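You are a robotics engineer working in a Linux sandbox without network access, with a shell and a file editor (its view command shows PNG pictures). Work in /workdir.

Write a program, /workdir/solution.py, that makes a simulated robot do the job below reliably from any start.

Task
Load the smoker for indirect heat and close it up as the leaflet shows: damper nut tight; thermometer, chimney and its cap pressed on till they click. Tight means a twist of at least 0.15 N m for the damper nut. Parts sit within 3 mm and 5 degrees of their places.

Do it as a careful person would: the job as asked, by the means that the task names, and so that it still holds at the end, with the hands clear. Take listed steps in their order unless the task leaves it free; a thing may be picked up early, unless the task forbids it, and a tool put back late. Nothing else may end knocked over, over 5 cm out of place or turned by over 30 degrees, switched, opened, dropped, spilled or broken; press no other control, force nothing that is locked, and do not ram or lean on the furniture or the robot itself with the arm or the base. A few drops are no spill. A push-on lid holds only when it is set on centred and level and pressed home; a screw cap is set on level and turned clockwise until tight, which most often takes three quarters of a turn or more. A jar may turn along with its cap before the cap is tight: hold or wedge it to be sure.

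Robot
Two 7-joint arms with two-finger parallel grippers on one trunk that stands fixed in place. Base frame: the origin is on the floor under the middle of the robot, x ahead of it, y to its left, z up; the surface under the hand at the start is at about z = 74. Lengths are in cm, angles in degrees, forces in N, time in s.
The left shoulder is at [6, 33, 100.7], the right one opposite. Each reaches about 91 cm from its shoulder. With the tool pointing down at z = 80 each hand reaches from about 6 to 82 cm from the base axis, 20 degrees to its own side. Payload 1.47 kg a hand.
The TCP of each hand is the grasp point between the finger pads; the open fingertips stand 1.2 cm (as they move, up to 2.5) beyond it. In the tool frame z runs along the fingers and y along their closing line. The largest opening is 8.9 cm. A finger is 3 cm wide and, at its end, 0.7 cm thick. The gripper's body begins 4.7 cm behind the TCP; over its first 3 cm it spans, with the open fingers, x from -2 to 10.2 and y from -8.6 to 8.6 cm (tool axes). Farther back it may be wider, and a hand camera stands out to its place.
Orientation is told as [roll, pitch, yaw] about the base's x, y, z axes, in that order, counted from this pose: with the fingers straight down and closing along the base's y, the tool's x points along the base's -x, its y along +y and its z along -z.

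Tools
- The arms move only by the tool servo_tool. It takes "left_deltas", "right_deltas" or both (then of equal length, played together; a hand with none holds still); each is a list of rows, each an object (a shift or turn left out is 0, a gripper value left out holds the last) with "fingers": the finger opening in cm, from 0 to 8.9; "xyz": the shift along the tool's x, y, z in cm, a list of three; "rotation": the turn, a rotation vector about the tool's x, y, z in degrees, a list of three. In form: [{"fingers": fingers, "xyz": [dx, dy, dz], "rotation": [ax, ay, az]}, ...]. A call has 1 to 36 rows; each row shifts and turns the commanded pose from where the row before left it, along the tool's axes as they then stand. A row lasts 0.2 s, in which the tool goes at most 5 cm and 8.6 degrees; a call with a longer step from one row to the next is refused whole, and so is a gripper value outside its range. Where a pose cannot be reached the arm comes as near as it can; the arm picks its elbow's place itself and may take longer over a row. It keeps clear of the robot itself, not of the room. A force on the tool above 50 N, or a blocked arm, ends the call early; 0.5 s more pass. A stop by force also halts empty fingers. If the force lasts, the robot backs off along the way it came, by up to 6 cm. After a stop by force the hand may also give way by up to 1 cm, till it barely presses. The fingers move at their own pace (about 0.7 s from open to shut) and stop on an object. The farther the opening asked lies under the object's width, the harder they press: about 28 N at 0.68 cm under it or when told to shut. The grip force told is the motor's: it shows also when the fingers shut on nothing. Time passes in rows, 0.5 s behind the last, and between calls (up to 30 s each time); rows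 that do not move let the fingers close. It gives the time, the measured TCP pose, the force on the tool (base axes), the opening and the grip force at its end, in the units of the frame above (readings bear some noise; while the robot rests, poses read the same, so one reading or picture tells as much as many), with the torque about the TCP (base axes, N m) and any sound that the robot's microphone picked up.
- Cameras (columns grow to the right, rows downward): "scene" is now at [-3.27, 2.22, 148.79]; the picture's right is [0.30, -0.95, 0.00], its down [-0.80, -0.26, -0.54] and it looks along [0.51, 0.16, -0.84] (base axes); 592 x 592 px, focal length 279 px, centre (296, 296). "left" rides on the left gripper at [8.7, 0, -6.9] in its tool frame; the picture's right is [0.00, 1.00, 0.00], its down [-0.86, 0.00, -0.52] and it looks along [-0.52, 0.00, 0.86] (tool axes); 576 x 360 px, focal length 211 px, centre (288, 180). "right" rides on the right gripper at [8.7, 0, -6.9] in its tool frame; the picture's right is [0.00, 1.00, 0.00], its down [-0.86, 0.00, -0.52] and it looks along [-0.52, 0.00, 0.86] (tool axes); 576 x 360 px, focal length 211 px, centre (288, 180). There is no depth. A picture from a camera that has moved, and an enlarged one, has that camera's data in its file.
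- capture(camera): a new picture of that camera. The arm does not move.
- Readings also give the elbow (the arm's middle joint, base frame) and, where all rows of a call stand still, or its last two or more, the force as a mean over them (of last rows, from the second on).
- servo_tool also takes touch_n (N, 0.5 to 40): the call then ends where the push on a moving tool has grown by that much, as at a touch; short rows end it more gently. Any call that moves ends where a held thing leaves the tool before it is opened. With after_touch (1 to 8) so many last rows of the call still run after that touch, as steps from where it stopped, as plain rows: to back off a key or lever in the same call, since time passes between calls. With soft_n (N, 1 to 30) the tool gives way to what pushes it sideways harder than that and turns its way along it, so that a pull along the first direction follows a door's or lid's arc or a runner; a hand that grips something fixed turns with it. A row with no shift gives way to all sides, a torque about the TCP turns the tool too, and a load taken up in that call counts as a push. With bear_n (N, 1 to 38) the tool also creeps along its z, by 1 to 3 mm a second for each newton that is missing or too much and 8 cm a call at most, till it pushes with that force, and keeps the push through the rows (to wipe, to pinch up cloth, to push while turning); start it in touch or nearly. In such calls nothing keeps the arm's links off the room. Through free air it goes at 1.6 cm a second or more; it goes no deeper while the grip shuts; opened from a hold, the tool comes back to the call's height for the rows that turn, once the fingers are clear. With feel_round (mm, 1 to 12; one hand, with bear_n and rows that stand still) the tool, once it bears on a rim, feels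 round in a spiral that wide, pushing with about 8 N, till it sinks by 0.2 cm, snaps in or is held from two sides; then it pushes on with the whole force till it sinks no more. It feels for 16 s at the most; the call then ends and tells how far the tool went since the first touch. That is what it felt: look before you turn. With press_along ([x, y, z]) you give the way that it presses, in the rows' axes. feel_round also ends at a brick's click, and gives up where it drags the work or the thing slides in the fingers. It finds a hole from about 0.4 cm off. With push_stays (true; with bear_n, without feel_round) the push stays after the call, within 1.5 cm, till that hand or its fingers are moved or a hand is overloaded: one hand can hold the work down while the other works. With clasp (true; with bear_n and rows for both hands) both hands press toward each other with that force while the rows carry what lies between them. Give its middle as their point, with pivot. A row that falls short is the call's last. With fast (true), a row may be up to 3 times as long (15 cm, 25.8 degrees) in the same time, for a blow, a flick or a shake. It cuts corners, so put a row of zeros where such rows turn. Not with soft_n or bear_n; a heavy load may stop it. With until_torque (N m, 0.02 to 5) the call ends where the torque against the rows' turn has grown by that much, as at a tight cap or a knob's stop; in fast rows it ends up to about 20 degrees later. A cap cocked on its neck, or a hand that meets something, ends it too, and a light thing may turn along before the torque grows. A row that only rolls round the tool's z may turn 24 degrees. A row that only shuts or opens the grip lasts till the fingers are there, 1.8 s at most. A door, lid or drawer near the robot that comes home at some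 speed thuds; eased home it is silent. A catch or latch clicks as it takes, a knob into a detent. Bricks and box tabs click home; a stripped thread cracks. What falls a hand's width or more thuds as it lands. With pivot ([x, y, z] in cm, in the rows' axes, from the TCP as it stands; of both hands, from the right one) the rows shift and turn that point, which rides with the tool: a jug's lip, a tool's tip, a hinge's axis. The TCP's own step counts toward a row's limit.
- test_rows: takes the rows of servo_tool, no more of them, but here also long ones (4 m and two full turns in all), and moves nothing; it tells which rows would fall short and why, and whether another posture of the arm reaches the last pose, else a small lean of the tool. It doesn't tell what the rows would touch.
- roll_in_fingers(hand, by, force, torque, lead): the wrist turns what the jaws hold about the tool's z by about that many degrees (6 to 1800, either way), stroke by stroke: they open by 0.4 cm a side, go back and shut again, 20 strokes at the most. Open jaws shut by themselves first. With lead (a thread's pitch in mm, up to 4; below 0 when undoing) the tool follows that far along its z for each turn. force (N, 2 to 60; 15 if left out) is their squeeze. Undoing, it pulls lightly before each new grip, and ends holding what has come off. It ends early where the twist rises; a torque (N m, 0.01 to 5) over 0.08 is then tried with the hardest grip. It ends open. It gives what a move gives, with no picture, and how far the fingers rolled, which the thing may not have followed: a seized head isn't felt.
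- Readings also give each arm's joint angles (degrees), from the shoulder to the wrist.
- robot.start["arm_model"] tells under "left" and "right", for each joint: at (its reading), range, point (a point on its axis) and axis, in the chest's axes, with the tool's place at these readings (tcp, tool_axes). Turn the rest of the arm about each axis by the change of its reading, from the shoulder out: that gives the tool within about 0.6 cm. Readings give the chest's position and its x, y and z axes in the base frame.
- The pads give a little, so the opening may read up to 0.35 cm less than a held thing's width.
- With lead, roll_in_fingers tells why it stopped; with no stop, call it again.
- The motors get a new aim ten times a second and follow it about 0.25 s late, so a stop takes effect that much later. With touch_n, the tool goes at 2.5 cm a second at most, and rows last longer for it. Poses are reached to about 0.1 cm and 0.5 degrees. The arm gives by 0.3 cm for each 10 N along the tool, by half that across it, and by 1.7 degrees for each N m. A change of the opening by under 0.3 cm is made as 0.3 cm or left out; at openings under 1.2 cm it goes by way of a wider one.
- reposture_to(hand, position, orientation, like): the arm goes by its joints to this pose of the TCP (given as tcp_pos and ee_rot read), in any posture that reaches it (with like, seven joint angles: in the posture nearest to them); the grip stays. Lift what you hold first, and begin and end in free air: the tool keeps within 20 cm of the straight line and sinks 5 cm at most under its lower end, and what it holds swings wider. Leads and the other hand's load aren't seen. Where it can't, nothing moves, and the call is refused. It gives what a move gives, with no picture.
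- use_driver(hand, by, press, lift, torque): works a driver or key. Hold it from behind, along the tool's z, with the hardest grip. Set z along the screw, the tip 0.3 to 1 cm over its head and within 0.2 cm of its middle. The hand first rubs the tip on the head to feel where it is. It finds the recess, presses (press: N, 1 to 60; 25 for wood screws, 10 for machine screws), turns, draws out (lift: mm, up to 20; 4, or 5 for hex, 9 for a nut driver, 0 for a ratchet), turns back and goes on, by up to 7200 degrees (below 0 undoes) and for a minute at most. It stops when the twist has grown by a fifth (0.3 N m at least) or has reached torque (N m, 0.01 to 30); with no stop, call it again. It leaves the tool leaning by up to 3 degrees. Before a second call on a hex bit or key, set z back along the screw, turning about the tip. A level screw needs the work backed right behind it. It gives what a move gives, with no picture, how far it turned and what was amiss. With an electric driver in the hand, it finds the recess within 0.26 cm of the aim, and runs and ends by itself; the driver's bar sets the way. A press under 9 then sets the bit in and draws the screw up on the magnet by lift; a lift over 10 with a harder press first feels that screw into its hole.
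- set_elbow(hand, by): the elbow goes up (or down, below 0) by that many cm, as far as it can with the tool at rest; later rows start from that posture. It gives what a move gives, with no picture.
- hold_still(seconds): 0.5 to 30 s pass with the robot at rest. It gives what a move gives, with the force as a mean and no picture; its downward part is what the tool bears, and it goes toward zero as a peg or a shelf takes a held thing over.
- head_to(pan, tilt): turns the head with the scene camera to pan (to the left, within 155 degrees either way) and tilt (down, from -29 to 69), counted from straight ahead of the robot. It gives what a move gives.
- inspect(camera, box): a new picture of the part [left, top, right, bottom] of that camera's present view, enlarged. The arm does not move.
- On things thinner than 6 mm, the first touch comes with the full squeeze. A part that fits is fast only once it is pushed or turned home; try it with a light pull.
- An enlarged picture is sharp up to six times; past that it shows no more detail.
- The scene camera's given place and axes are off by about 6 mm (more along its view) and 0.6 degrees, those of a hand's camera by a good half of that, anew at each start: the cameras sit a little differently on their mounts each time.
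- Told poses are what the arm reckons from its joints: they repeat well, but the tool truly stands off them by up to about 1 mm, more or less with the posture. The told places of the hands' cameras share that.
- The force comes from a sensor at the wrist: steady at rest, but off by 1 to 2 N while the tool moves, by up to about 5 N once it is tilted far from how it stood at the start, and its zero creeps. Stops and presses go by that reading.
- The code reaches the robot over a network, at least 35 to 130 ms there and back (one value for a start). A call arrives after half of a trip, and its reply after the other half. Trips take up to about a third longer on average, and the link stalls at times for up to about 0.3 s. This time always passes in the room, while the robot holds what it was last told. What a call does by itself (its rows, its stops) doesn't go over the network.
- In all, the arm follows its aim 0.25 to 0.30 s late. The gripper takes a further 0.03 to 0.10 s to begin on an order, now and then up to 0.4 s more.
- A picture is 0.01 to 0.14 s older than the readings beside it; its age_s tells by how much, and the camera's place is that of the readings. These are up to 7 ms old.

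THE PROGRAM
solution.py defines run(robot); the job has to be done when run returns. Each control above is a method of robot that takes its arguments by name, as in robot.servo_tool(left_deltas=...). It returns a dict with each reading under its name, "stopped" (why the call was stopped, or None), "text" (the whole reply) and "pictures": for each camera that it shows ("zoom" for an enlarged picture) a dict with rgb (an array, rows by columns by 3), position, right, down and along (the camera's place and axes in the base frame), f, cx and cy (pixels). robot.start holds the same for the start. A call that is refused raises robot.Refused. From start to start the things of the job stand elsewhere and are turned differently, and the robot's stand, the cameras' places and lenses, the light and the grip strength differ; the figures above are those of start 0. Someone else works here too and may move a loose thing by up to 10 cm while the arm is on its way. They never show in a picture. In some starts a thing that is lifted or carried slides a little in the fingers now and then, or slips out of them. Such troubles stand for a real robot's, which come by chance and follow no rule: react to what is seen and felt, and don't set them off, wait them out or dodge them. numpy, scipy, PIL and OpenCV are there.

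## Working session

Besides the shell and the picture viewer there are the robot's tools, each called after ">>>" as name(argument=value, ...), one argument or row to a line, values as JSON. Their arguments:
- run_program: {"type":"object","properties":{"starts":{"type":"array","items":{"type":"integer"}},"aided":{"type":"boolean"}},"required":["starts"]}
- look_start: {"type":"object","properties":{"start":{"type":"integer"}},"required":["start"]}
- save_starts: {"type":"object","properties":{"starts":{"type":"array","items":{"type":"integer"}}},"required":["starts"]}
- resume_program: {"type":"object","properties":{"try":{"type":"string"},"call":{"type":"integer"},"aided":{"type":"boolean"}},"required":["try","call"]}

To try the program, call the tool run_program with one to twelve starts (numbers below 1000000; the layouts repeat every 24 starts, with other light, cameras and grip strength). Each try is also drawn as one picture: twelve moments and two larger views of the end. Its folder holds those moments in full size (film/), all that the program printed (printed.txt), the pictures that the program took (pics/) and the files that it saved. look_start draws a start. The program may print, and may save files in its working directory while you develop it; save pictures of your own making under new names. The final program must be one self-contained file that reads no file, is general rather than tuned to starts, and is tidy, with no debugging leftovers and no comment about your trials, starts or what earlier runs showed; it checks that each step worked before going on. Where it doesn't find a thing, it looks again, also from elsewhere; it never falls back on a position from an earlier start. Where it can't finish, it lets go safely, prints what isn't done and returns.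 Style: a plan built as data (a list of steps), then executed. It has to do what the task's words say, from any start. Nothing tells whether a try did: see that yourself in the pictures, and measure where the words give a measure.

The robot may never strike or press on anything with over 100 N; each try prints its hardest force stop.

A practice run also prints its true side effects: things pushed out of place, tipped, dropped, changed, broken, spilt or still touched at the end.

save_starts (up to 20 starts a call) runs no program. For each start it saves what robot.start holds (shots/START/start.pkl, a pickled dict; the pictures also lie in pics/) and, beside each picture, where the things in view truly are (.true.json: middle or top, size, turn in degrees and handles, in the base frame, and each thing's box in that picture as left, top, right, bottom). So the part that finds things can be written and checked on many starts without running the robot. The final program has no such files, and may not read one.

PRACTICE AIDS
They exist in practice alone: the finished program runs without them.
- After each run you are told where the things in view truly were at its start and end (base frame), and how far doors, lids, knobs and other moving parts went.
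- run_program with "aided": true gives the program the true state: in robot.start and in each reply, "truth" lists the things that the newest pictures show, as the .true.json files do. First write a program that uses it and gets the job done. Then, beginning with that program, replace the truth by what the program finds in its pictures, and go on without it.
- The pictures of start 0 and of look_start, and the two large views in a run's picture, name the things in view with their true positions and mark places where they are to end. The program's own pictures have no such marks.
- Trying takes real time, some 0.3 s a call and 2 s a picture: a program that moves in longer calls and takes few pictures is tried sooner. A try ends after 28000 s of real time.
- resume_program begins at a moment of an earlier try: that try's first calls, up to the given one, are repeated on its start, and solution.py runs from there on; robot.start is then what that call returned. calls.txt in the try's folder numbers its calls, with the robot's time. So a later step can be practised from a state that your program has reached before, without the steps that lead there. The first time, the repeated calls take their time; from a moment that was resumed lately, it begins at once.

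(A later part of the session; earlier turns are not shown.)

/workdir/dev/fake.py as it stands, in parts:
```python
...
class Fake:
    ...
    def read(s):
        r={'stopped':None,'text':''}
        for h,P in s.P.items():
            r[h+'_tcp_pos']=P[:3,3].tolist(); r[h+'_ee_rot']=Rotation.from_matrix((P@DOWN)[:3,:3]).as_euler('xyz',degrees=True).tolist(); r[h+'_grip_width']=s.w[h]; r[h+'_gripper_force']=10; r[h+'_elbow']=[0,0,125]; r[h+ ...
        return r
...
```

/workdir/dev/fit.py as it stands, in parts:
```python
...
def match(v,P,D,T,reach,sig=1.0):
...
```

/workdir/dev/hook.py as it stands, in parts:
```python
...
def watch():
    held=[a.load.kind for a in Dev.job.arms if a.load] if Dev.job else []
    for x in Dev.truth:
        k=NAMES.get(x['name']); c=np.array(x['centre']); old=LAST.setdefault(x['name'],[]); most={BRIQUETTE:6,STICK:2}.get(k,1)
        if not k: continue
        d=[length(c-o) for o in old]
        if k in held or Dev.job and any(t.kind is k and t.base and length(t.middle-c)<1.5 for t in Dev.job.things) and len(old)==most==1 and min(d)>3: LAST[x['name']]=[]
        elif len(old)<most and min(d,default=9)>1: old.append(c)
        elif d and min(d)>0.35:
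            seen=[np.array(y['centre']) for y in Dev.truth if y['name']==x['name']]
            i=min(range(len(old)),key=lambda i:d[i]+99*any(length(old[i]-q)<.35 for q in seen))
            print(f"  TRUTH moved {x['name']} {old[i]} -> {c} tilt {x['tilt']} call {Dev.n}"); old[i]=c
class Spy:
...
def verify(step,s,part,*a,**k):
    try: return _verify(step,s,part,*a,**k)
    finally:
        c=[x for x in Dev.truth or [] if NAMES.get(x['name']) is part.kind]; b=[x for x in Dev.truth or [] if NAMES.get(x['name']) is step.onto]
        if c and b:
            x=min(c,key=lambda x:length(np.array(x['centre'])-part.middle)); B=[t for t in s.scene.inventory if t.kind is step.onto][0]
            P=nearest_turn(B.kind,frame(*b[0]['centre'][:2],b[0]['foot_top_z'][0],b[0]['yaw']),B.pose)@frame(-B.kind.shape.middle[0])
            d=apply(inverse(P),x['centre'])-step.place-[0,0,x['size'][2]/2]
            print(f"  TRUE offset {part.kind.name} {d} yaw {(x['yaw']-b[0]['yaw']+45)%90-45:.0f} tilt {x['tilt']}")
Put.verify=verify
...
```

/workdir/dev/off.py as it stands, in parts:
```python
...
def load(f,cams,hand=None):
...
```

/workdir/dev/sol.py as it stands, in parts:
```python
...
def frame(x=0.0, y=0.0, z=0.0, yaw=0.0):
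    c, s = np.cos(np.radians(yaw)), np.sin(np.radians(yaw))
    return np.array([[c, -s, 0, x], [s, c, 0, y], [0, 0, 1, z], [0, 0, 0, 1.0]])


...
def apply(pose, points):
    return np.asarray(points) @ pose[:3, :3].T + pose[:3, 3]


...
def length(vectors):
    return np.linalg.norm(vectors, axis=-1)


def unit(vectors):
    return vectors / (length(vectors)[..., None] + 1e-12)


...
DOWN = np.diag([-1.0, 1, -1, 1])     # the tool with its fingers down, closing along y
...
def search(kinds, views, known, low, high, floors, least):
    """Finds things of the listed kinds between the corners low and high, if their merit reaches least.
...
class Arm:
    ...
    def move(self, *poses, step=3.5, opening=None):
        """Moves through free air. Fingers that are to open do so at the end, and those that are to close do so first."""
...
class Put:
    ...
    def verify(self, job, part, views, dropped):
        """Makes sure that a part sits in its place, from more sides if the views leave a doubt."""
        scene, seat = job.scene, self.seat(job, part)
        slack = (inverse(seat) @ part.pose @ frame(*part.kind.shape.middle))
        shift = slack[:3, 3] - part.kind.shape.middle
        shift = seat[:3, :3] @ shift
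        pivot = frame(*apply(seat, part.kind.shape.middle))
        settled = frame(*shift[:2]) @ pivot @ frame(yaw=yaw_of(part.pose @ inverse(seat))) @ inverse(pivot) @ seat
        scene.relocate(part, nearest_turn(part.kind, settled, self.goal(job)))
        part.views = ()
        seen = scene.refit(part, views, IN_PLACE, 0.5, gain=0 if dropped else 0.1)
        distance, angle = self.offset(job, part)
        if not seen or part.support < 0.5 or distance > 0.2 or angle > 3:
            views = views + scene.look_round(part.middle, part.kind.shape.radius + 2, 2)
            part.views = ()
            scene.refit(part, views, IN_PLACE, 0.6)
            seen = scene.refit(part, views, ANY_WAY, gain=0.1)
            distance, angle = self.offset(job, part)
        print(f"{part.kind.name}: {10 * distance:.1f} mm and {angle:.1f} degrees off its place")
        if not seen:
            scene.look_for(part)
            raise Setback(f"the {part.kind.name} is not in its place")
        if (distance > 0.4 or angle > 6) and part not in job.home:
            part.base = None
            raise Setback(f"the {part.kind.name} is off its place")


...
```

>>> run_program(
  starts=[28,27,25,32],
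  aided=true,
)

```text
start 28: the program ran to its end; ended at 342 s after 235 calls; force stops 0; side effects: none; picture: runs/020_start28/film.png
truly, at the start (base frame, cm): smoker firebox middle [58.3, 12.3, 80.1], turned -1.0 degrees; charcoal basket middle [28.1, 45.2, 77.0], turned 14.0 degrees; charcoal briquette middle [24.3, 31.9, 75.4], turned -74.0 degrees; charcoal briquette middle [25.2, 22.7, 75.4], turned -107.0 degrees; charcoal briquette middle [41.2, -8.9, 75.4], turned 94.0 degrees; charcoal briquette middle [32.9, 31.6, 75.4], turned -99.0 degrees; charcoal briquette middle [26.0, 13.0, 75.4], turned -63.0 degrees; charcoal briquette middle [59.6, 28.1, 75.4], turned -3.0 degrees; hickory stick middle [24.8, 3.1, 75.2], turned -9.0 degrees; hickory stick middle [37.1, 9.3, 75.2], turned -19.0 degrees; heat baffle middle [31.8, -10.7, 77.2], turned 0.0 degrees; drip pan middle [28.1, -32.3, 76.1], turned 0.0 degrees; cooking grate middle [45.3, -26.8, 75.9], turned -90.0 degrees; peppered brisket piece middle [24.9, -14.1, 76.0], turned 11.0 degrees; smoker lid middle [46.0, 38.8, 79.2], turned -90.0 degrees; vent damper middle [51.4, -7.3, 74.4], turned 130.0 degrees
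truly, at the end (base frame, cm): smoker firebox middle [58.3, 12.3, 80.1], turned -1.0 degrees; charcoal basket middle [48.7, 12.6, 79.9], turned -1.0 degrees; charcoal briquette middle [24.3, 31.9, 75.4], turned -74.0 degrees; charcoal briquette middle [46.1, 17.8, 78.7], turned -94.0 degrees; charcoal briquette middle [45.9, 12.7, 78.7], turned 88.0 degrees; charcoal briquette middle [51.1, 17.3, 78.7], turned 179.0 degrees; charcoal briquette middle [51.2, 12.5, 78.7], turned -92.0 degrees; charcoal briquette middle [45.7, 7.5, 78.7], turned -2.0 degrees; hickory stick middle [24.8, 3.1, 75.2], turned -9.0 degrees; hickory stick middle [37.1, 9.3, 75.2], turned -19.0 degrees; heat baffle middle [31.8, -10.7, 77.2], turned 0.0 degrees; drip pan middle [28.1, -32.3, 76.1], turned 0.0 degrees; cooking grate middle [45.3, -26.8, 75.9], turned -90.0 degrees; peppered brisket piece middle [24.9, -14.1, 76.0], turned 11.0 degrees; smoker lid middle [46.8, 35.9, 79.2], turned -90.0 degrees; vent damper middle [51.4, -7.3, 74.4], turned 130.0 degrees

start 27: the program ran to its end; ended at 1886 s after 1018 calls; force stops 0; side effects: none; picture: runs/020_start27/film.png
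truly, at the start (base frame, cm): smoker firebox middle [50.5, 0.6, 80.1], turned -90.0 degrees; charcoal basket middle [31.8, 40.7, 77.0], turned -8.0 degrees; charcoal briquette middle [27.2, 25.4, 75.4], turned 6.0 degrees; charcoal briquette middle [36.0, 10.3, 75.4], turned -92.0 degrees; charcoal briquette middle [29.6, 8.9, 75.4], turned -93.0 degrees; charcoal briquette middle [30.2, 17.6, 75.4], turned 67.0 degrees; charcoal briquette middle [36.7, 17.6, 75.4], turned -89.0 degrees; charcoal briquette middle [71.1, 9.8, 75.4], turned 146.0 degrees; hickory stick middle [28.6, 0.2, 75.2], turned -170.0 degrees; hickory stick middle [35.6, 1.5, 75.2], turned -172.0 degrees; heat baffle middle [36.6, -15.5, 77.2], turned 0.0 degrees; drip pan middle [31.8, -34.2, 76.1], turned 6.0 degrees; cooking grate middle [50.3, -31.8, 75.9], turned -90.0 degrees; peppered brisket piece middle [29.6, -17.9, 76.0], turned -11.0 degrees; smoker lid middle [50.7, 33.6, 79.2], turned -89.0 degrees; vent damper middle [64.7, -22.3, 75.2], turned -90.0 degrees
truly, at the end (base frame, cm): smoker firebox middle [50.5, 0.6, 80.1], turned -90.0 degrees; smoker lid middle [50.4, 3.1, 90.7], turned -90.0 degrees; vent damper middle [50.4, 10.6, 92.1], turned -90.0 degrees; grease cup middle [50.5, -13.4, 80.4], turned -62.0 degrees; damper nut middle [50.4, 10.6, 93.3], turned -154.0 degrees; lid thermometer middle [30.0, -0.3, 75.2], turned 105.0 degrees; chimney cap middle [80.0, -26.6, 75.8], turned 42.0 degrees; black lead middle [50.0, -57.5, 74.3]

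start 25: the program ran to its end; ended at 292 s after 204 calls; force stops 0; side effects: none; picture: runs/020_start25/film.png
truly, at the start (base frame, cm): smoker firebox middle [55.7, 14.7, 80.1], turned -91.0 degrees; charcoal basket middle [36.4, 57.9, 77.0], turned 17.0 degrees; charcoal briquette middle [37.3, 41.4, 75.4], turned -106.0 degrees; charcoal briquette middle [61.6, 42.9, 75.4], turned 35.0 degrees; charcoal briquette middle [33.4, 26.3, 75.4], turned 100.0 degrees; charcoal briquette middle [53.1, 43.9, 75.4], turned 36.0 degrees; charcoal briquette middle [33.2, 33.5, 75.4], turned -176.0 degrees; charcoal briquette middle [40.5, 25.8, 75.4], turned -82.0 degrees; hickory stick middle [34.8, 14.4, 75.2], turned -16.0 degrees; hickory stick middle [41.4, 16.3, 75.2], turned 7.0 degrees; heat baffle middle [42.3, 0.2, 77.2], turned 0.0 degrees; drip pan middle [36.5, -21.4, 76.1], turned 3.0 degrees; cooking grate middle [55.7, -16.6, 75.9], turned -90.0 degrees; peppered brisket piece middle [35.1, -1.0, 76.0], turned 1.0 degrees; smoker lid middle [60.1, 62.1, 79.2], turned -3.0 degrees; vent damper middle [70.9, 2.9, 74.4], turned -75.0 degrees
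truly, at the end (base frame, cm): smoker firebox middle [55.7, 14.7, 80.1], turned -91.0 degrees; charcoal basket middle [55.9, 24.5, 79.9], turned 89.0 degrees; charcoal briquette middle [55.8, 27.3, 78.7], turned -89.0 degrees; charcoal briquette middle [61.1, 26.9, 78.7], turned -2.0 degrees; charcoal briquette middle [55.7, 21.7, 78.7], turned 84.0 degrees; charcoal briquette middle [50.6, 27.6, 78.7], turned -2.0 degrees; charcoal briquette middle [33.2, 33.5, 75.4], turned -176.0 degrees; charcoal briquette middle [40.5, 25.8, 75.4], turned -82.0 degrees; hickory stick middle [34.8, 14.4, 75.2], turned -16.0 degrees; hickory stick middle [41.4, 16.3, 75.2], turned 7.0 degrees; heat baffle middle [42.3, 0.2, 77.2], turned 0.0 degrees; drip pan middle [36.5, -21.4, 76.1], turned 3.0 degrees; cooking grate middle [55.7, -16.6, 75.9], turned -90.0 degrees; peppered brisket piece middle [35.1, -1.0, 76.0], turned 1.0 degrees; smoker lid middle [60.1, 62.1, 79.2], turned -3.0 degrees; vent damper middle [70.9, 2.9, 74.4], turned -75.0 degrees

start 32: the program ran to its end; ended at 1689 s after 963 calls; force stops 0; side effects: none; picture: runs/020_start32/film.png
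truly, at the start (base frame, cm): smoker firebox middle [50.5, 15.6, 80.1], turned -90.0 degrees; charcoal basket middle [31.0, 55.9, 77.0], turned 1.0 degrees; charcoal briquette middle [28.5, 41.5, 75.4], turned 177.0 degrees; charcoal briquette middle [36.1, 34.4, 75.4], turned 21.0 degrees; charcoal briquette middle [28.2, 32.5, 75.4], turned -99.0 degrees; charcoal briquette middle [34.8, 41.8, 75.4], turned -97.0 degrees; charcoal briquette middle [35.3, 27.2, 75.4], turned -97.0 degrees; hickory stick middle [27.8, 13.0, 75.2], turned 5.0 degrees; hickory stick middle [34.5, 18.1, 75.2], turned -12.0 degrees; heat baffle middle [36.5, 0.9, 77.2], turned -4.0 degrees; drip pan middle [32.6, -21.4, 76.1], turned -11.0 degrees; cooking grate middle [51.1, -16.6, 75.9], turned -89.0 degrees; peppered brisket piece middle [29.7, -2.0, 76.0], turned 3.0 degrees; smoker lid middle [51.0, 48.8, 79.2], turned -90.0 degrees; vent damper middle [74.6, 10.9, 74.4], turned 166.0 degrees; grease cup middle [66.6, 39.1, 76.2], turned 157.0 degrees
truly, at the end (base frame, cm): smoker firebox middle [50.5, 15.6, 80.1], turned -90.0 degrees; smoker lid middle [50.4, 18.0, 90.7], turned -90.0 degrees; vent damper middle [50.4, 25.5, 92.1], turned -180.0 degrees; grease cup middle [50.6, 1.7, 80.4], turned 160.0 degrees; damper nut middle [50.4, 25.5, 93.3], turned 11.0 degrees; lid thermometer middle [65.2, -14.8, 76.0], turned 55.0 degrees; chimney pipe middle [69.1, 55.2, 75.9], turned 24.0 degrees; chimney cap middle [79.2, -22.5, 75.8], turned -145.0 degrees; white lead middle [50.0, -54.7, 74.3]; black lead middle [50.0, -42.5, 74.3]
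```

```bash
cd /workdir; cat > dev/sm.sh <<'EOF'
# sm.sh RUN : summary of the steps of all starts of a run
for d in /workdir/runs/$1*; do echo "#### $(basename $d)"; python - $d/log.txt <<'PY'
import sys,re
out=[];cur=''
for l in open(sys.argv[1]):
    l=l.rstrip()
    if l.startswith('== step'):
        m=re.match(r'== step (\d+) (\w+) (?:the )?(.*?)(?: in its place| within reach| home)? call (\d+)',l); out.append(f"|{m[1]} {'' if m[2]=='put' else m[2]+' '}{m[3].split()[-1][:5]} c{m[4]}")
    elif 'TRUE offset' in l:
        m=re.search(r'\[(.*)\] yaw (\S+) tilt (\S+)',l); v=[round(10*float(x)) for x in m[1].split()]; out.append(f"T{v[0]},{v[1]},{v[2]}/{m[2]}"+(f"/t{m[3]}" if float(m[3])>1.5 else ''))
    elif 'degrees off' in l: m=re.search(r'([\d.]+) mm and ([\d.]+)',l); out.append(f"e{m[1]}/{float(m[2]):.0f}")
    elif 'SLID' in l: out.append('SLID')
    elif 'TRUTH moved' in l: out.append('\n   '+re.sub(r'\s+',' ',l)+'\n')
    elif not l.startswith(' ') or l.startswith('  File'): out.append('\n   !'+l[:170]+'\n')
print(re.sub(r'\n\s*\n','\n',' '.join(out)))
PY
done
EOF
sh dev/sm.sh 020
```

```text
#### 020_start25
|0 find parts c0 |1 baske c32 e0.5/0 T0,0,0/0 |2 briqu c63 SLID e1.2/1 T-1,-1,0/2 |3 briqu c96 SLID e1.1/1 T2,-2,0/-5 |4 briqu c122 e2.6/0 T1,1,0/-1 |5 briqu c151 e6.5/1 T-4,-3,0/-1 
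   !put the briquette in its place: the briquette is off its place
 |5 briqu c183 
   !put the briquette in its place: there is no way to grip the briquette
 |5 briqu c189 
   !put the briquette in its place: there is no way to grip the briquette
 |5 briqu c195 
   !put the briquette in its place: there is no way to grip the briquette
   !Not done: put the briquette in its place.
   !Not done: put the briquette in its place.
   !Not done: put the briquette in its place.
   !Not done: put the hickory stick in its place.
   !Not done: put the hickory stick in its place.
   !Not done: put the drip pan in its place.
   !Not done: put the heat baffle in its place.
   !Not done: put the grease cup in its place.
   !Not done: put the cooking grate in its place.
   !Not done: put the brisket in its place.
   !Not done: bring the vent damper within reach.
   !Not done: bring the damper nut within reach.
   !Not done: bring the thermometer within reach.
   !Not done: bring the chimney pipe within reach.
   !Not done: bring the chimney cap within reach.
   !Not done: put the lid in its place.
   !Not done: put the vent damper in its place.
   !Not done: put the damper nut in its place.
   !Not done: tighten the damper nut.
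   !Not done: put the thermometer in its place.
   !Not done: press the thermometer home.
   !Not done: put the chimney pipe in its place.
   !Not done: press the chimney pipe home.
   !Not done: put the chimney cap in its place.
   !Not done: press the chimney cap home.
   !END calls 204 t 292.4 real 503

#### 020_start27
|0 find parts c0 |1 baske c32 e0.0/0 T-1,0,0/0 |2 briqu c64 e0.7/2 T1,0,0/0 |3 briqu c95 e1.8/0 T-2,0,0/1 |4 briqu c120 e3.0/0 T3,0,0/0 |5 briqu c152 e3.3/1 T-4,-1,0/0 |6 briqu c184 e3.3/0 T3,0,0/-1 |7 briqu c216 e2.8/1 T-3,0,0/0 |8 stick c246 e1.8/0 T-1,-2,0/1 |9 stick c272 e1.1/1 T0,1,0/-1 |10 pan c295 
   !put the drip pan in its place: the drip pan is hemmed in
 |10 pan c322 SLID e1.0/0 T0,-1,0/0 |11 baffl c359 e1.0/0 T-2,-1,0/0 |12 cup c391 
   !put the grease cup in its place: the grease cup is not where it was
 |12 cup c422 SLID SLID 
   !put the grease cup in its place: the grease cup does not go down
 |12 cup c500 e1.9/0 |13 grate c550 e0.7/0 T-2,1,0/0 |14 brisk c583 e0.4/0 T-2,-2,0/0 |15 bring dampe c613 |16 bring nut c613 |17 bring therm c613 |18 bring pipe c613 |19 bring cap c613 |20 lid c613 e0.7/0 T-2,-1,0/0 |21 dampe c645 e0.3/0 T0,0,0/0 |22 nut c685 e0.5/0 |23 tighten nut c719 |24 therm c734 
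   !put the thermometer in its place: the thermometer does not go down
 |24 therm c826 
   !put the thermometer in its place: the thermometer does not go down
 |24 therm c891 
   !put the thermometer in its place: the thermometer does not go down
 |24 therm c952 SLID 
   !put the thermometer in its place: the thermometer does not go down
   !Not done: put the thermometer in its place.
   !Not done: press the thermometer home.
   !Not done: put the chimney pipe in its place.
   !Not done: press the chimney pipe home.
   !Not done: put the chimney cap in its place.
   !Not done: press the chimney cap home.
   !END calls 1018 t 1885.5 real 3573

#### 020_start28
|0 find parts c0 |1 baske c33 
    TRUTH moved smoker lid [46. 38.8 79.2] -> [46.8 35.9 79.2] tilt 0 call 35
 e0.4/0 T-1,1,0/0 |2 briqu c63 SLID e1.7/0 T-2,0,0/-1 |3 briqu c96 e1.0/0 T-1,-1,0/-1 |4 briqu c119 e2.3/3 T-1,1,0/-3 |5 briqu c153 e2.6/0 T-3,-1,0/-1 |6 briqu c185 SLID e4.4/0 T-3,-3,0/0 
   !put the briquette in its place: the briquette is off its place
 |6 briqu c214 
   !put the briquette in its place: there is no way to grip the briquette
 |6 briqu c220 
   !put the briquette in its place: there is no way to grip the briquette
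 |6 briqu c226 
   !put the briquette in its place: there is no way to grip the briquette
   !Not done: put the briquette in its place.
   !Not done: put the briquette in its place.
   !Not done: put the hickory stick in its place.
   !Not done: put the hickory stick in its place.
   !Not done: put the drip pan in its place.
   !Not done: put the heat baffle in its place.
   !Not done: put the grease cup in its place.
   !Not done: put the cooking grate in its place.
   !Not done: put the brisket in its place.
   !Not done: bring the vent damper within reach.
   !Not done: bring the damper nut within reach.
   !Not done: bring the thermometer within reach.
   !Not done: bring the chimney pipe within reach.
   !Not done: bring the chimney cap within reach.
   !Not done: put the lid in its place.
   !Not done: put the vent damper in its place.
   !Not done: put the damper nut in its place.
   !Not done: tighten the damper nut.
   !Not done: put the thermometer in its place.
   !Not done: press the thermometer home.
   !Not done: put the chimney pipe in its place.
   !Not done: press the chimney pipe home.
   !Not done: put the chimney cap in its place.
   !Not done: press the chimney cap home.
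   !END calls 235 t 341.6 real 581

#### 020_start32
|0 find parts c0 |1 baske c32 e0.7/0 T-1,1,0/0 |2 briqu c69 SLID e2.9/2 T3,0,0/3 |3 briqu c102 SLID e0.8/0 T0,-1,0/0 |4 briqu c128 e2.0/5 T0,1,0/-5 |5 briqu c158 e1.3/0 T1,0,0/0 |6 briqu c186 e3.7/0 T-3,-1,0/1 |7 briqu c223 
   !put the briquette in its place: there is no way for the left arm
 |7 briqu c247 SLID SLID 
   !put the briquette in its place: there is no way for the left arm
 |7 briqu c279 e4.0/1 T-3,2,0/0 |8 stick c318 SLID e1.5/1 T-1,-1,0/-1 |9 stick c341 SLID e0.3/0 T1,-1,0/0 |10 pan c366 e1.9/0 T-1,-1,0/0 |11 baffl c408 e0.6/0 T-2,0,0/0 |12 cup c444 e0.9/0 |13 grate c481 e0.6/0 T-1,0,0/0 |14 brisk c512 e0.6/0 T-2,0,0/0 |15 bring dampe c545 |16 bring nut c581 |17 bring therm c581 |18 bring pipe c581 |19 bring cap c581 |20 lid c581 e0.9/0 T-1,1,0/0 |21 dampe c611 e0.3/0 T0,0,0/0 |22 nut c644 e0.8/0 |23 tighten nut c685 |24 therm c701 
   !put the thermometer in its place: the thermometer does not go down
 |24 therm c758 
   !put the thermometer in its place: the thermometer does not go down
 |24 therm c822 
   !put the thermometer in its place: the thermometer does not go down
 |24 therm c887 SLID 
   !put the thermometer in its place: the thermometer does not go down
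   !Not done: put the thermometer in its place.
   !Not done: press the thermometer home.
   !Not done: put the chimney pipe in its place.
   !Not done: press the chimney pipe home.
   !Not done: put the chimney cap in its place.
   !Not done: press the chimney cap home.
   !END calls 963 t 1689.2 real 3134
```

```bash
cd /workdir; awk '/^== step 24/{n++} n==1' runs/020_start32/log.txt | sed 's/ J\[.*\] e[0-9]*//' | grep -v '^   c[0-9]* [0-9]*s [lr] 2  p.*g[0-9.]* *$' | cut -c1-230 | head -50
```

```text
== step 24 put the thermometer in its place call 701 t 1233.1 real 1972
   c703 1240s l 26  p[62.81,-13.03,87.96] r[0.1,31.1,139.8] F[-0.1,0.1,0.3] T[-0.03,0.01,0.0] w8.88 g0.0  
   c706 1248s l 36  p[25.96,52.02,109.92] r[0.0,0.2,100.2] F[-0.1,-0.4,-0.2] T[0.05,-0.02,0.01] w8.88 g0.1  
   c707 1249s l 1  p[25.97,52.0,109.9] r[0.0,0.1,100.2] F[-0.1,-0.3,-0.1] T[0.04,-0.02,0.01] w8.88 g0.1  
   c709 1256s r 30  p[63.66,-11.3,87.57] r[-0.1,-10.8,-60.3] F[0.0,0.0,-0.8] T[-0.01,-0.03,-0.01] w8.88 g0.0  
   c712 1263s r 30  p[66.87,-20.17,87.55] r[-0.2,-10.8,100.0] F[0.0,0.0,-0.7] T[0.04,-0.01,-0.01] w8.88 g0.1  
  freely v[192, 193, 194] 1.7s thermometer [ 66.   -15.48  76.35] yaw -0 tilt 0 sup 0.58 
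  choose 0.2s thermometer [ 66.   -15.48  76.35] yaw -0 tilt 0 sup 0.58 right cost 0.01 open 6.1 drop 0.00 tilts 0/0/0 tip[0.  0.  1.8] to [46.42 11.46 91.7 ]
   c717 1270s r 17  p[66.0,-15.5,86.01] r[0.0,-0.1,179.7] F[0.0,-0.3,-0.9] T[0.05,0.01,-0.01] w6.08 g0.0  
  refit v195 thermometer s0.71 n4 at[ 66.   -15.49  76.35] yaw -0.3 tilt 0.0 d[ 0.01 -0.01 -0.  ]
   c719 1273s r 12 {'touch_n': 4} p[65.96,-15.48,81.41] r[-0.1,-0.1,179.7] F[0.1,-0.1,-0.8] T[0.02,0.01,0.0] w6.08 g0.0  
  refit v196 thermometer s0.70 n5 at[ 66.   -15.49  76.35] yaw -0.2 tilt 0.0 d[-0.  0. -0.]
   c721 1275s r 7 {'touch_n': 4} p[66.07,-15.47,79.02] r[0.0,-0.1,179.7] F[-0.1,-0.2,-0.8] T[0.05,-0.02,0.01] w6.08 g0.1  
   c724 1278s r 3  p[66.04,-15.46,79.96] r[0.0,-0.2,179.7] F[0.1,0.0,-1.1] T[0.0,0.01,-0.01] w4.35 g22.9  
   c725 1279s r 3  p[66.02,-15.5,83.02] r[0.0,-0.1,179.7] F[-0.1,-0.2,-1.2] T[0.04,-0.01,0.0] w4.35 g22.7  
  load v198 thermometer at[-0.04  0.    2.66] s0.85 
   c728 1284s r 20  p[46.48,11.56,100.82] r[-0.1,0.0,-179.9] F[0.1,-0.3,-1.4] T[0.06,0.01,0.0] w4.35 g23.1  
  load v199 thermometer at[-0.04  0.    2.66] s0.81 
   c732 1288s r 6 {'touch_n': 3} p[46.45,11.48,98.65] r[-0.1,0.0,-179.9] F[0.1,-0.2,-1.0] T[0.04,0.0,-0.01] w4.35 g23.2  
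  load v200 thermometer at[-0.04  0.    2.66] s0.90 
   c734 1290s r 20 {'touch_n': 3} p[46.42,11.46,97.79] r[0.0,0.0,-179.9] F[-0.1,-0.2,-1.3] T[0.04,-0.03,-0.01] w4.35 g22.7 row 8 (right hand): TOUCH 
   c735 1294s r 5 {'bear_n': 6,'feel_round': 4} p[46.4,11.52,96.71] r[0.2,0.4,-179.9] F[0.6,0.0,0.5] T[0.08,-0.01,0.0] w4.35 g22.7 row 5 (right hand): it sank and bears again,or is held from two sides; the commanded pose is now th
   c736 1295s r 7 {'touch_n': 3} p[46.4,11.52,96.71] r[0.2,0.4,-179.9] F[0.3,-0.1,-0.4] T[0.07,-0.02,0.0] w4.35 g22.9 row 3 (right hand): TOUCH 
   c737 1297s r 5  p[46.39,11.46,98.62] r[0.1,0.4,-180.0] F[0.2,-0.1,-1.5] T[0.02,0.04,0.0] w4.35 g23.1  
  load v201 thermometer at[-0.04  0.    2.66] s0.77 
   c739 1299s r 19 {'touch_n': 3} p[46.4,11.47,97.48] r[0.2,0.4,-179.9] F[0.2,-0.3,-1.1] T[0.02,0.03,0.0] w4.35 g22.8 row 9 (right hand): TOUCH 
   c740 1302s r 5 {'bear_n': 6,'feel_round': 4} p[46.38,11.46,96.71] r[-0.2,0.4,-179.9] F[-0.7,-0.2,0.5] T[0.05,0.04,0.0] w4.35 g23.4 row 5 (right hand): it sank and bears again,or is held from two sides; the commanded pose is now
   c741 1304s r 7 {'touch_n': 3} p[46.38,11.46,96.71] r[-0.2,0.4,-179.9] F[0.1,0.0,-0.5] T[0.06,0.02,0.0] w4.35 g22.7 row 3 (right hand): TOUCH 
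   c742 1305s r 5  p[46.37,11.48,98.65] r[-0.2,0.4,-179.9] F[0.4,-0.2,-1.6] T[0.03,0.06,-0.01] w4.35 g22.7  
  load v202 thermometer at[-0.04  0.    2.66] s0.83 
   c745 1308s r 19 {'touch_n': 3} p[46.48,11.46,97.73] r[-0.2,0.4,-179.9] F[0.1,-0.2,-1.5] T[0.03,0.02,0.0] w4.35 g23.0 row 7 (right hand): TOUCH 
   c746 1312s r 5 {'bear_n': 6,'feel_round': 4} p[46.43,11.45,96.77] r[-0.2,0.1,-179.9] F[0.2,0.2,-0.4] T[0.05,0.01,0.0] w4.35 g22.6 row 5 (right hand): it sank and bears again,or is held from two sides; the commanded pose is now 
   c747 1313s r 8 {'touch_n': 3} p[46.43,11.45,96.77] r[-0.2,0.1,-179.9] F[0.1,0.0,-0.5] T[0.03,0.0,0.0] w4.35 g22.6 row 3 (right hand): TOUCH 
   c748 1314s r 5  p[46.49,11.45,98.62] r[-0.2,0.2,-179.9] F[-0.1,-0.1,-1.6] T[0.03,-0.02,-0.01] w4.35 g22.9  
  load v203 thermometer at[-0.04  0.    2.66] s0.87 
   c750 1316s r 5  p[46.48,11.43,103.89] r[-0.2,0.2,-179.9] F[0.1,-0.2,-1.6] T[0.05,0.01,-0.01] w4.35 g22.4  
   c752 1321s r 20  p[65.98,-15.51,83.99] r[-0.2,0.1,179.6] F[0.2,-0.3,-1.6] T[0.05,0.02,0.0] w4.35 g23.2  
  load v204 thermometer at[-0.04  0.    2.66] s0.80 
   c754 1328s r 35 {'touch_n': 3} p[66.01,-15.52,79.01] r[0.3,0.2,179.6] F[0.5,-0.3,-1.0] T[0.07,0.02,0.0] w4.35 g23.3 row 33 (right hand): TOUCH 
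   c756 1331s r 4  p[65.95,-15.55,80.99] r[0.3,0.2,179.6] F[0.0,-0.4,-1.0] T[0.08,0.0,-0.01] w4.88 g0.0  
   c757 1333s r 4  p[66.08,-15.5,87.04] r[0.4,0.1,179.6] F[0.1,-0.4,-1.1] T[0.07,0.03,0.0] w4.88 g0.0  
  refit v205 thermometer s0.71 n1 at[ 65.85 -15.52  76.35] yaw -0.5 tilt 0.0 d[-0.15 -0.03  0.  ]
put the thermometer in its place: the thermometer does not go down
```

```bash
cd /workdir/dev; cat > drops.py <<'EOF'
"""where dropped parts land, in the tool's level axes (x across, y closing; y sign so that the hand leans to +y)"""
from fake import *
import re,glob
for f in sorted(glob.glob(f'/workdir/runs/{sys.argv[1]}*/log.txt')):
    d=f[:-7]
    for s in open(f).read().split('== step ')[1:]:
        if sys.argv[2] not in s[:60] or 'TRUE offset' not in s: continue
        ch=re.findall(r'drop ([\d.]+) tilts (\S+) tip\[(.*?)\]',s)[-1]; L=s.split('\n')
        i=max(k for k,l in enumerate(L) if l.startswith('  load v')); v=int(re.search(r'v(\d+)',L[i])[1]); true=np.array(re.search(r'true\[(.*?)\]',L[i])[1].split(),float); tt=re.search(r'tilt (\S+)',L[i])[1]
        est=np.array(re.search(r'at\[(.*?)\]',L[i])[1].split(),float)
        j=next(k for k in range(i,len(L)) if re.search(r' g0\.[0-3] ',L[k])); m=re.search(r'p(\[.*?\]) r(\[.*?\])',L[j]); p,r=eval(m[1]),eval(m[2])
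        P=frame(*p); P[:3,:3]=Rotation.from_euler('xyz',r,degrees=True).as_matrix(); P=P@DOWN
        v2=int(re.search(r'refit v(\d+)','\n'.join(L[j:]))[1]); tr=pickle.load(open(f'{d}v{v2:03d}.pkl','rb'))['truth']; a=apply(P,true)
        x=min(tr,key=lambda x:length(np.array(x['centre'])-a)); move=np.array(x['centre'])-a
        y=unit(P[:3,1]*[1,1,0]); up=-P[:3,2]; y*=np.sign(up@y+1e-6); xx=np.cross(y,[0,0,1]); xx*=np.sign(up@xx+1e-6)
        print(d[-3:-1],s[:2],'drop',ch[0],ch[1],'tipz',ch[2].split()[2],'roll %.0f pitch %.0f'%(np.degrees(np.arcsin(up@y)),np.degrees(np.arcsin(up@xx))),'tilt',tt,'esterr',(est-true).round(2),'move',np.array([move@xx,move@y,move[2]]).round(2),re.search(r'TRUE offset \D*(\[.*)',s)[1])
EOF
python drops.py 020 briq; python drops.py 020 stick
```

```text
25 2  drop 0.20 0/0/0 tipz 1. roll 0 pitch 4 tilt 0 esterr [-0.36 -0.01  0.06] move [-0.2   0.1  -0.31] [-0.08 -0.09 -0.  ] yaw 2 tilt 0
25 3  drop 0.20 0/0/0 tipz 1. roll 1 pitch 8 tilt 0 esterr [-0.34  0.02  0.08] move [-0.29  0.09 -1.04] [ 0.18 -0.15 -0.  ] yaw -5 tilt 0
25 4  drop 1.69 16/28/14 tipz 1.01 roll 26 pitch 11 tilt 14 esterr [-0.11 -0.04  0.06] move [-0.09 -0.17 -1.77] [ 0.13  0.13 -0.  ] yaw -1 tilt 0
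25 5  drop 1.69 16/28/14 tipz 1.01 roll 25 pitch 11 tilt 15 esterr [-0.01 -0.02  0.08] move [-0.28 -0.62 -1.76] [-0.39 -0.32 -0.  ] yaw -1 tilt 0
27 2  drop 0.20 0/0/0 tipz 1. roll 0 pitch 0 tilt 1 esterr [ 0.08  0.   -0.01] move [-0.06 -0.01 -0.13] [ 0.12  0.   -0.  ] yaw 0 tilt 0
27 3  drop 0.20 0/0/0 tipz 1. roll 0 pitch 0 tilt 0 esterr [-0.09 -0.05  0.05] move [-0.02  0.03 -0.29] [-0.22  0.   -0.  ] yaw 1 tilt 0
27 4  drop 2.28 12/26/14 tipz 1.01 roll 26 pitch 0 tilt 14 esterr [ 0.   -0.03  0.04] move [-0.03  0.41 -2.36] [ 0.32 -0.03 -0.  ] yaw 0 tilt 0
27 5  drop 1.69 16/28/14 tipz 1.01 roll 25 pitch 11 tilt 12 esterr [ 0.08 -0.01  0.01] move [ 0.06 -0.43 -1.74] [-0.38 -0.07 -0.  ] yaw 0 tilt 0
27 6  drop 1.40 12/12/0 tipz 1.01 roll 12 pitch 0 tilt 1 esterr [-0.07 -0.06  0.01] move [-0.03  0.24 -1.41] [ 0.28 -0.03 -0.  ] yaw -1 tilt 0
27 7  drop 1.36 12/12/0 tipz 1.01 roll 6 pitch 10 tilt 1 esterr [ 0.02 -0.03  0.06] move [ 0.07 -0.35 -1.39] [-0.32  0.03 -0.  ] yaw 0 tilt 0
28 2  drop 0.20 0/0/0 tipz 1. roll 0 pitch 2 tilt 2 esterr [ 0.07  0.   -0.02] move [-0.08  0.06 -0.09] [-0.18  0.05 -0.  ] yaw -1 tilt 0
28 3  drop 0.20 0/0/0 tipz 1. roll 0 pitch 0 tilt 0 esterr [0.04 0.   0.08] move [-0.03 -0.02 -0.3 ] [-0.12 -0.06 -0.  ] yaw -1 tilt 0
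28 4  drop 1.69 16/28/14 tipz 1.01 roll 25 pitch 11 tilt 14 esterr [ 0.12 -0.04  0.03] move [-0.02 -0.06 -1.82] [-0.07  0.12 -0.  ] yaw -3 tilt 0
28 5  drop 1.69 16/28/14 tipz 1.01 roll 25 pitch 11 tilt 14 esterr [-0.02  0.08  0.04] move [-0.14 -0.21 -1.76] [-0.29 -0.12 -0.  ] yaw -1 tilt 0
28 6  drop 1.11 6/6/0 tipz 1. roll 6 pitch 6 tilt 6 esterr [-0.13  0.07  0.09] move [-0.11 -0.4  -1.7 ] [-0.3  -0.29 -0.  ] yaw 0 tilt 0
32 2  drop 0.20 0/0/0 tipz 1. roll 0 pitch 5 tilt 1 esterr [-0.33  0.02  0.03] move [ 0.03 -0.02 -0.93] [ 0.32  0.   -0.  ] yaw 3 tilt 0
32 3  drop 0.20 0/0/0 tipz 1. roll 0 pitch 1 tilt 1 esterr [-0.04 -0.03  0.01] move [-0.02  0.   -0.18] [-0.02 -0.1  -0.  ] yaw 0 tilt 0
32 4  drop 1.69 16/28/14 tipz 1.01 roll 26 pitch 11 tilt 14 esterr [-0.03  0.02  0.04] move [-0.11 -0.01 -1.76] [ 0.02  0.07 -0.  ] yaw -5 tilt 0
32 5  drop 1.85 12/26/14 tipz 1.01 roll 26 pitch 0 tilt 13 esterr [-0.03 -0.01  0.07] move [-0.01  0.1  -1.99] [ 0.12  0.03 -0.  ] yaw 0 tilt 0
32 6  drop 1.36 12/12/0 tipz 1.01 roll 6 pitch 10 tilt 0 esterr [-0.01 -0.02  0.05] move [ 0.04 -0.22 -1.45] [-0.32 -0.13 -0.  ] yaw 1 tilt 0
32 7  drop 1.35 21/8/14 tipz 1.03 roll 6 pitch 6 tilt 14 esterr [-0.08  0.01  0.02] move [ 0.08 -0.3  -1.47] [-0.32  0.23 -0.  ] yaw 0 tilt 0
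27 8  drop 0.62 0/0/0 tipz 1.7 roll 0 pitch 0 tilt 0 esterr [ 0.    0.03 -0.03] move [-0.09 -0.01 -0.5 ] [-0.08 -0.2  -0.  ] yaw 1 tilt 0
27 9  drop 0.00 14/10/0 tipz 1.1 roll 0 pitch 10 tilt 4 esterr [-0.15 -0.14 -0.01] move [ 0.04 -0.08 -0.06] [-0.02  0.1  -0.  ] yaw -1 tilt 0
32 8  drop 0.52 0/0/0 tipz 1.7 roll 0 pitch 0 tilt 0 esterr [ 0.09  0.03 -0.01] move [-0.08 -0.02 -0.51] [-0.08 -0.1  -0.  ] yaw -1 tilt 0
32 9  drop 0.00 10/10/0 tipz 1.1 roll 0 pitch 13 tilt 0 esterr [-0.03 -0.07  0.07] move [ 0.14 -0.01 -0.22] [ 0.08 -0.1  -0.  ] yaw 0 tilt 0
```

```bash
cd /workdir; wc -l src/*; ls runs | tail -20; ls dev
```

```text
    28 src/00_head.py
   201 src/10_geometry.py
   250 src/20_models.py
   485 src/30_vision.py
   180 src/40_arm.py
   232 src/50_planning.py
   204 src/60_scene.py
   315 src/70_handling.py
   242 src/80_job.py
  2137 total
015_start4
015_start5
015_start6
015_start7
015_start8
015_start9
016_start24
017_start24
017_start26
017_start29
017_start33
018_start24
018_start26
018_start29
018_start33
019_start33
020_start25
020_start27
020_start28
020_start32
base0.py
benches.pkl
best.py
build.py
drops.py
dry.py
dry.sh
e1.py
e2.py
ed.py
ev1.py
ev2.py
fake.py
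fit.py
fk.py
geo.py
hook.py
j7.py
known
leaf.py
leaf2.py
leaf3.py
leaf4.py
leaf5.py
lg.sh
m_box.py
m_lid.py
m_rest.py
mont.py
off.py
p1.py
p2.py
p2.sh
p3.py
p4.py
p5.py
p6.py
par_box.pkl
slides.py
sm.sh
smalltruth.py
snap
sol.py
t1.py
t2.py
t3.py
t4.py
t5.py
t6.py
t7.py
t8.py
tune.py
x0.py
```

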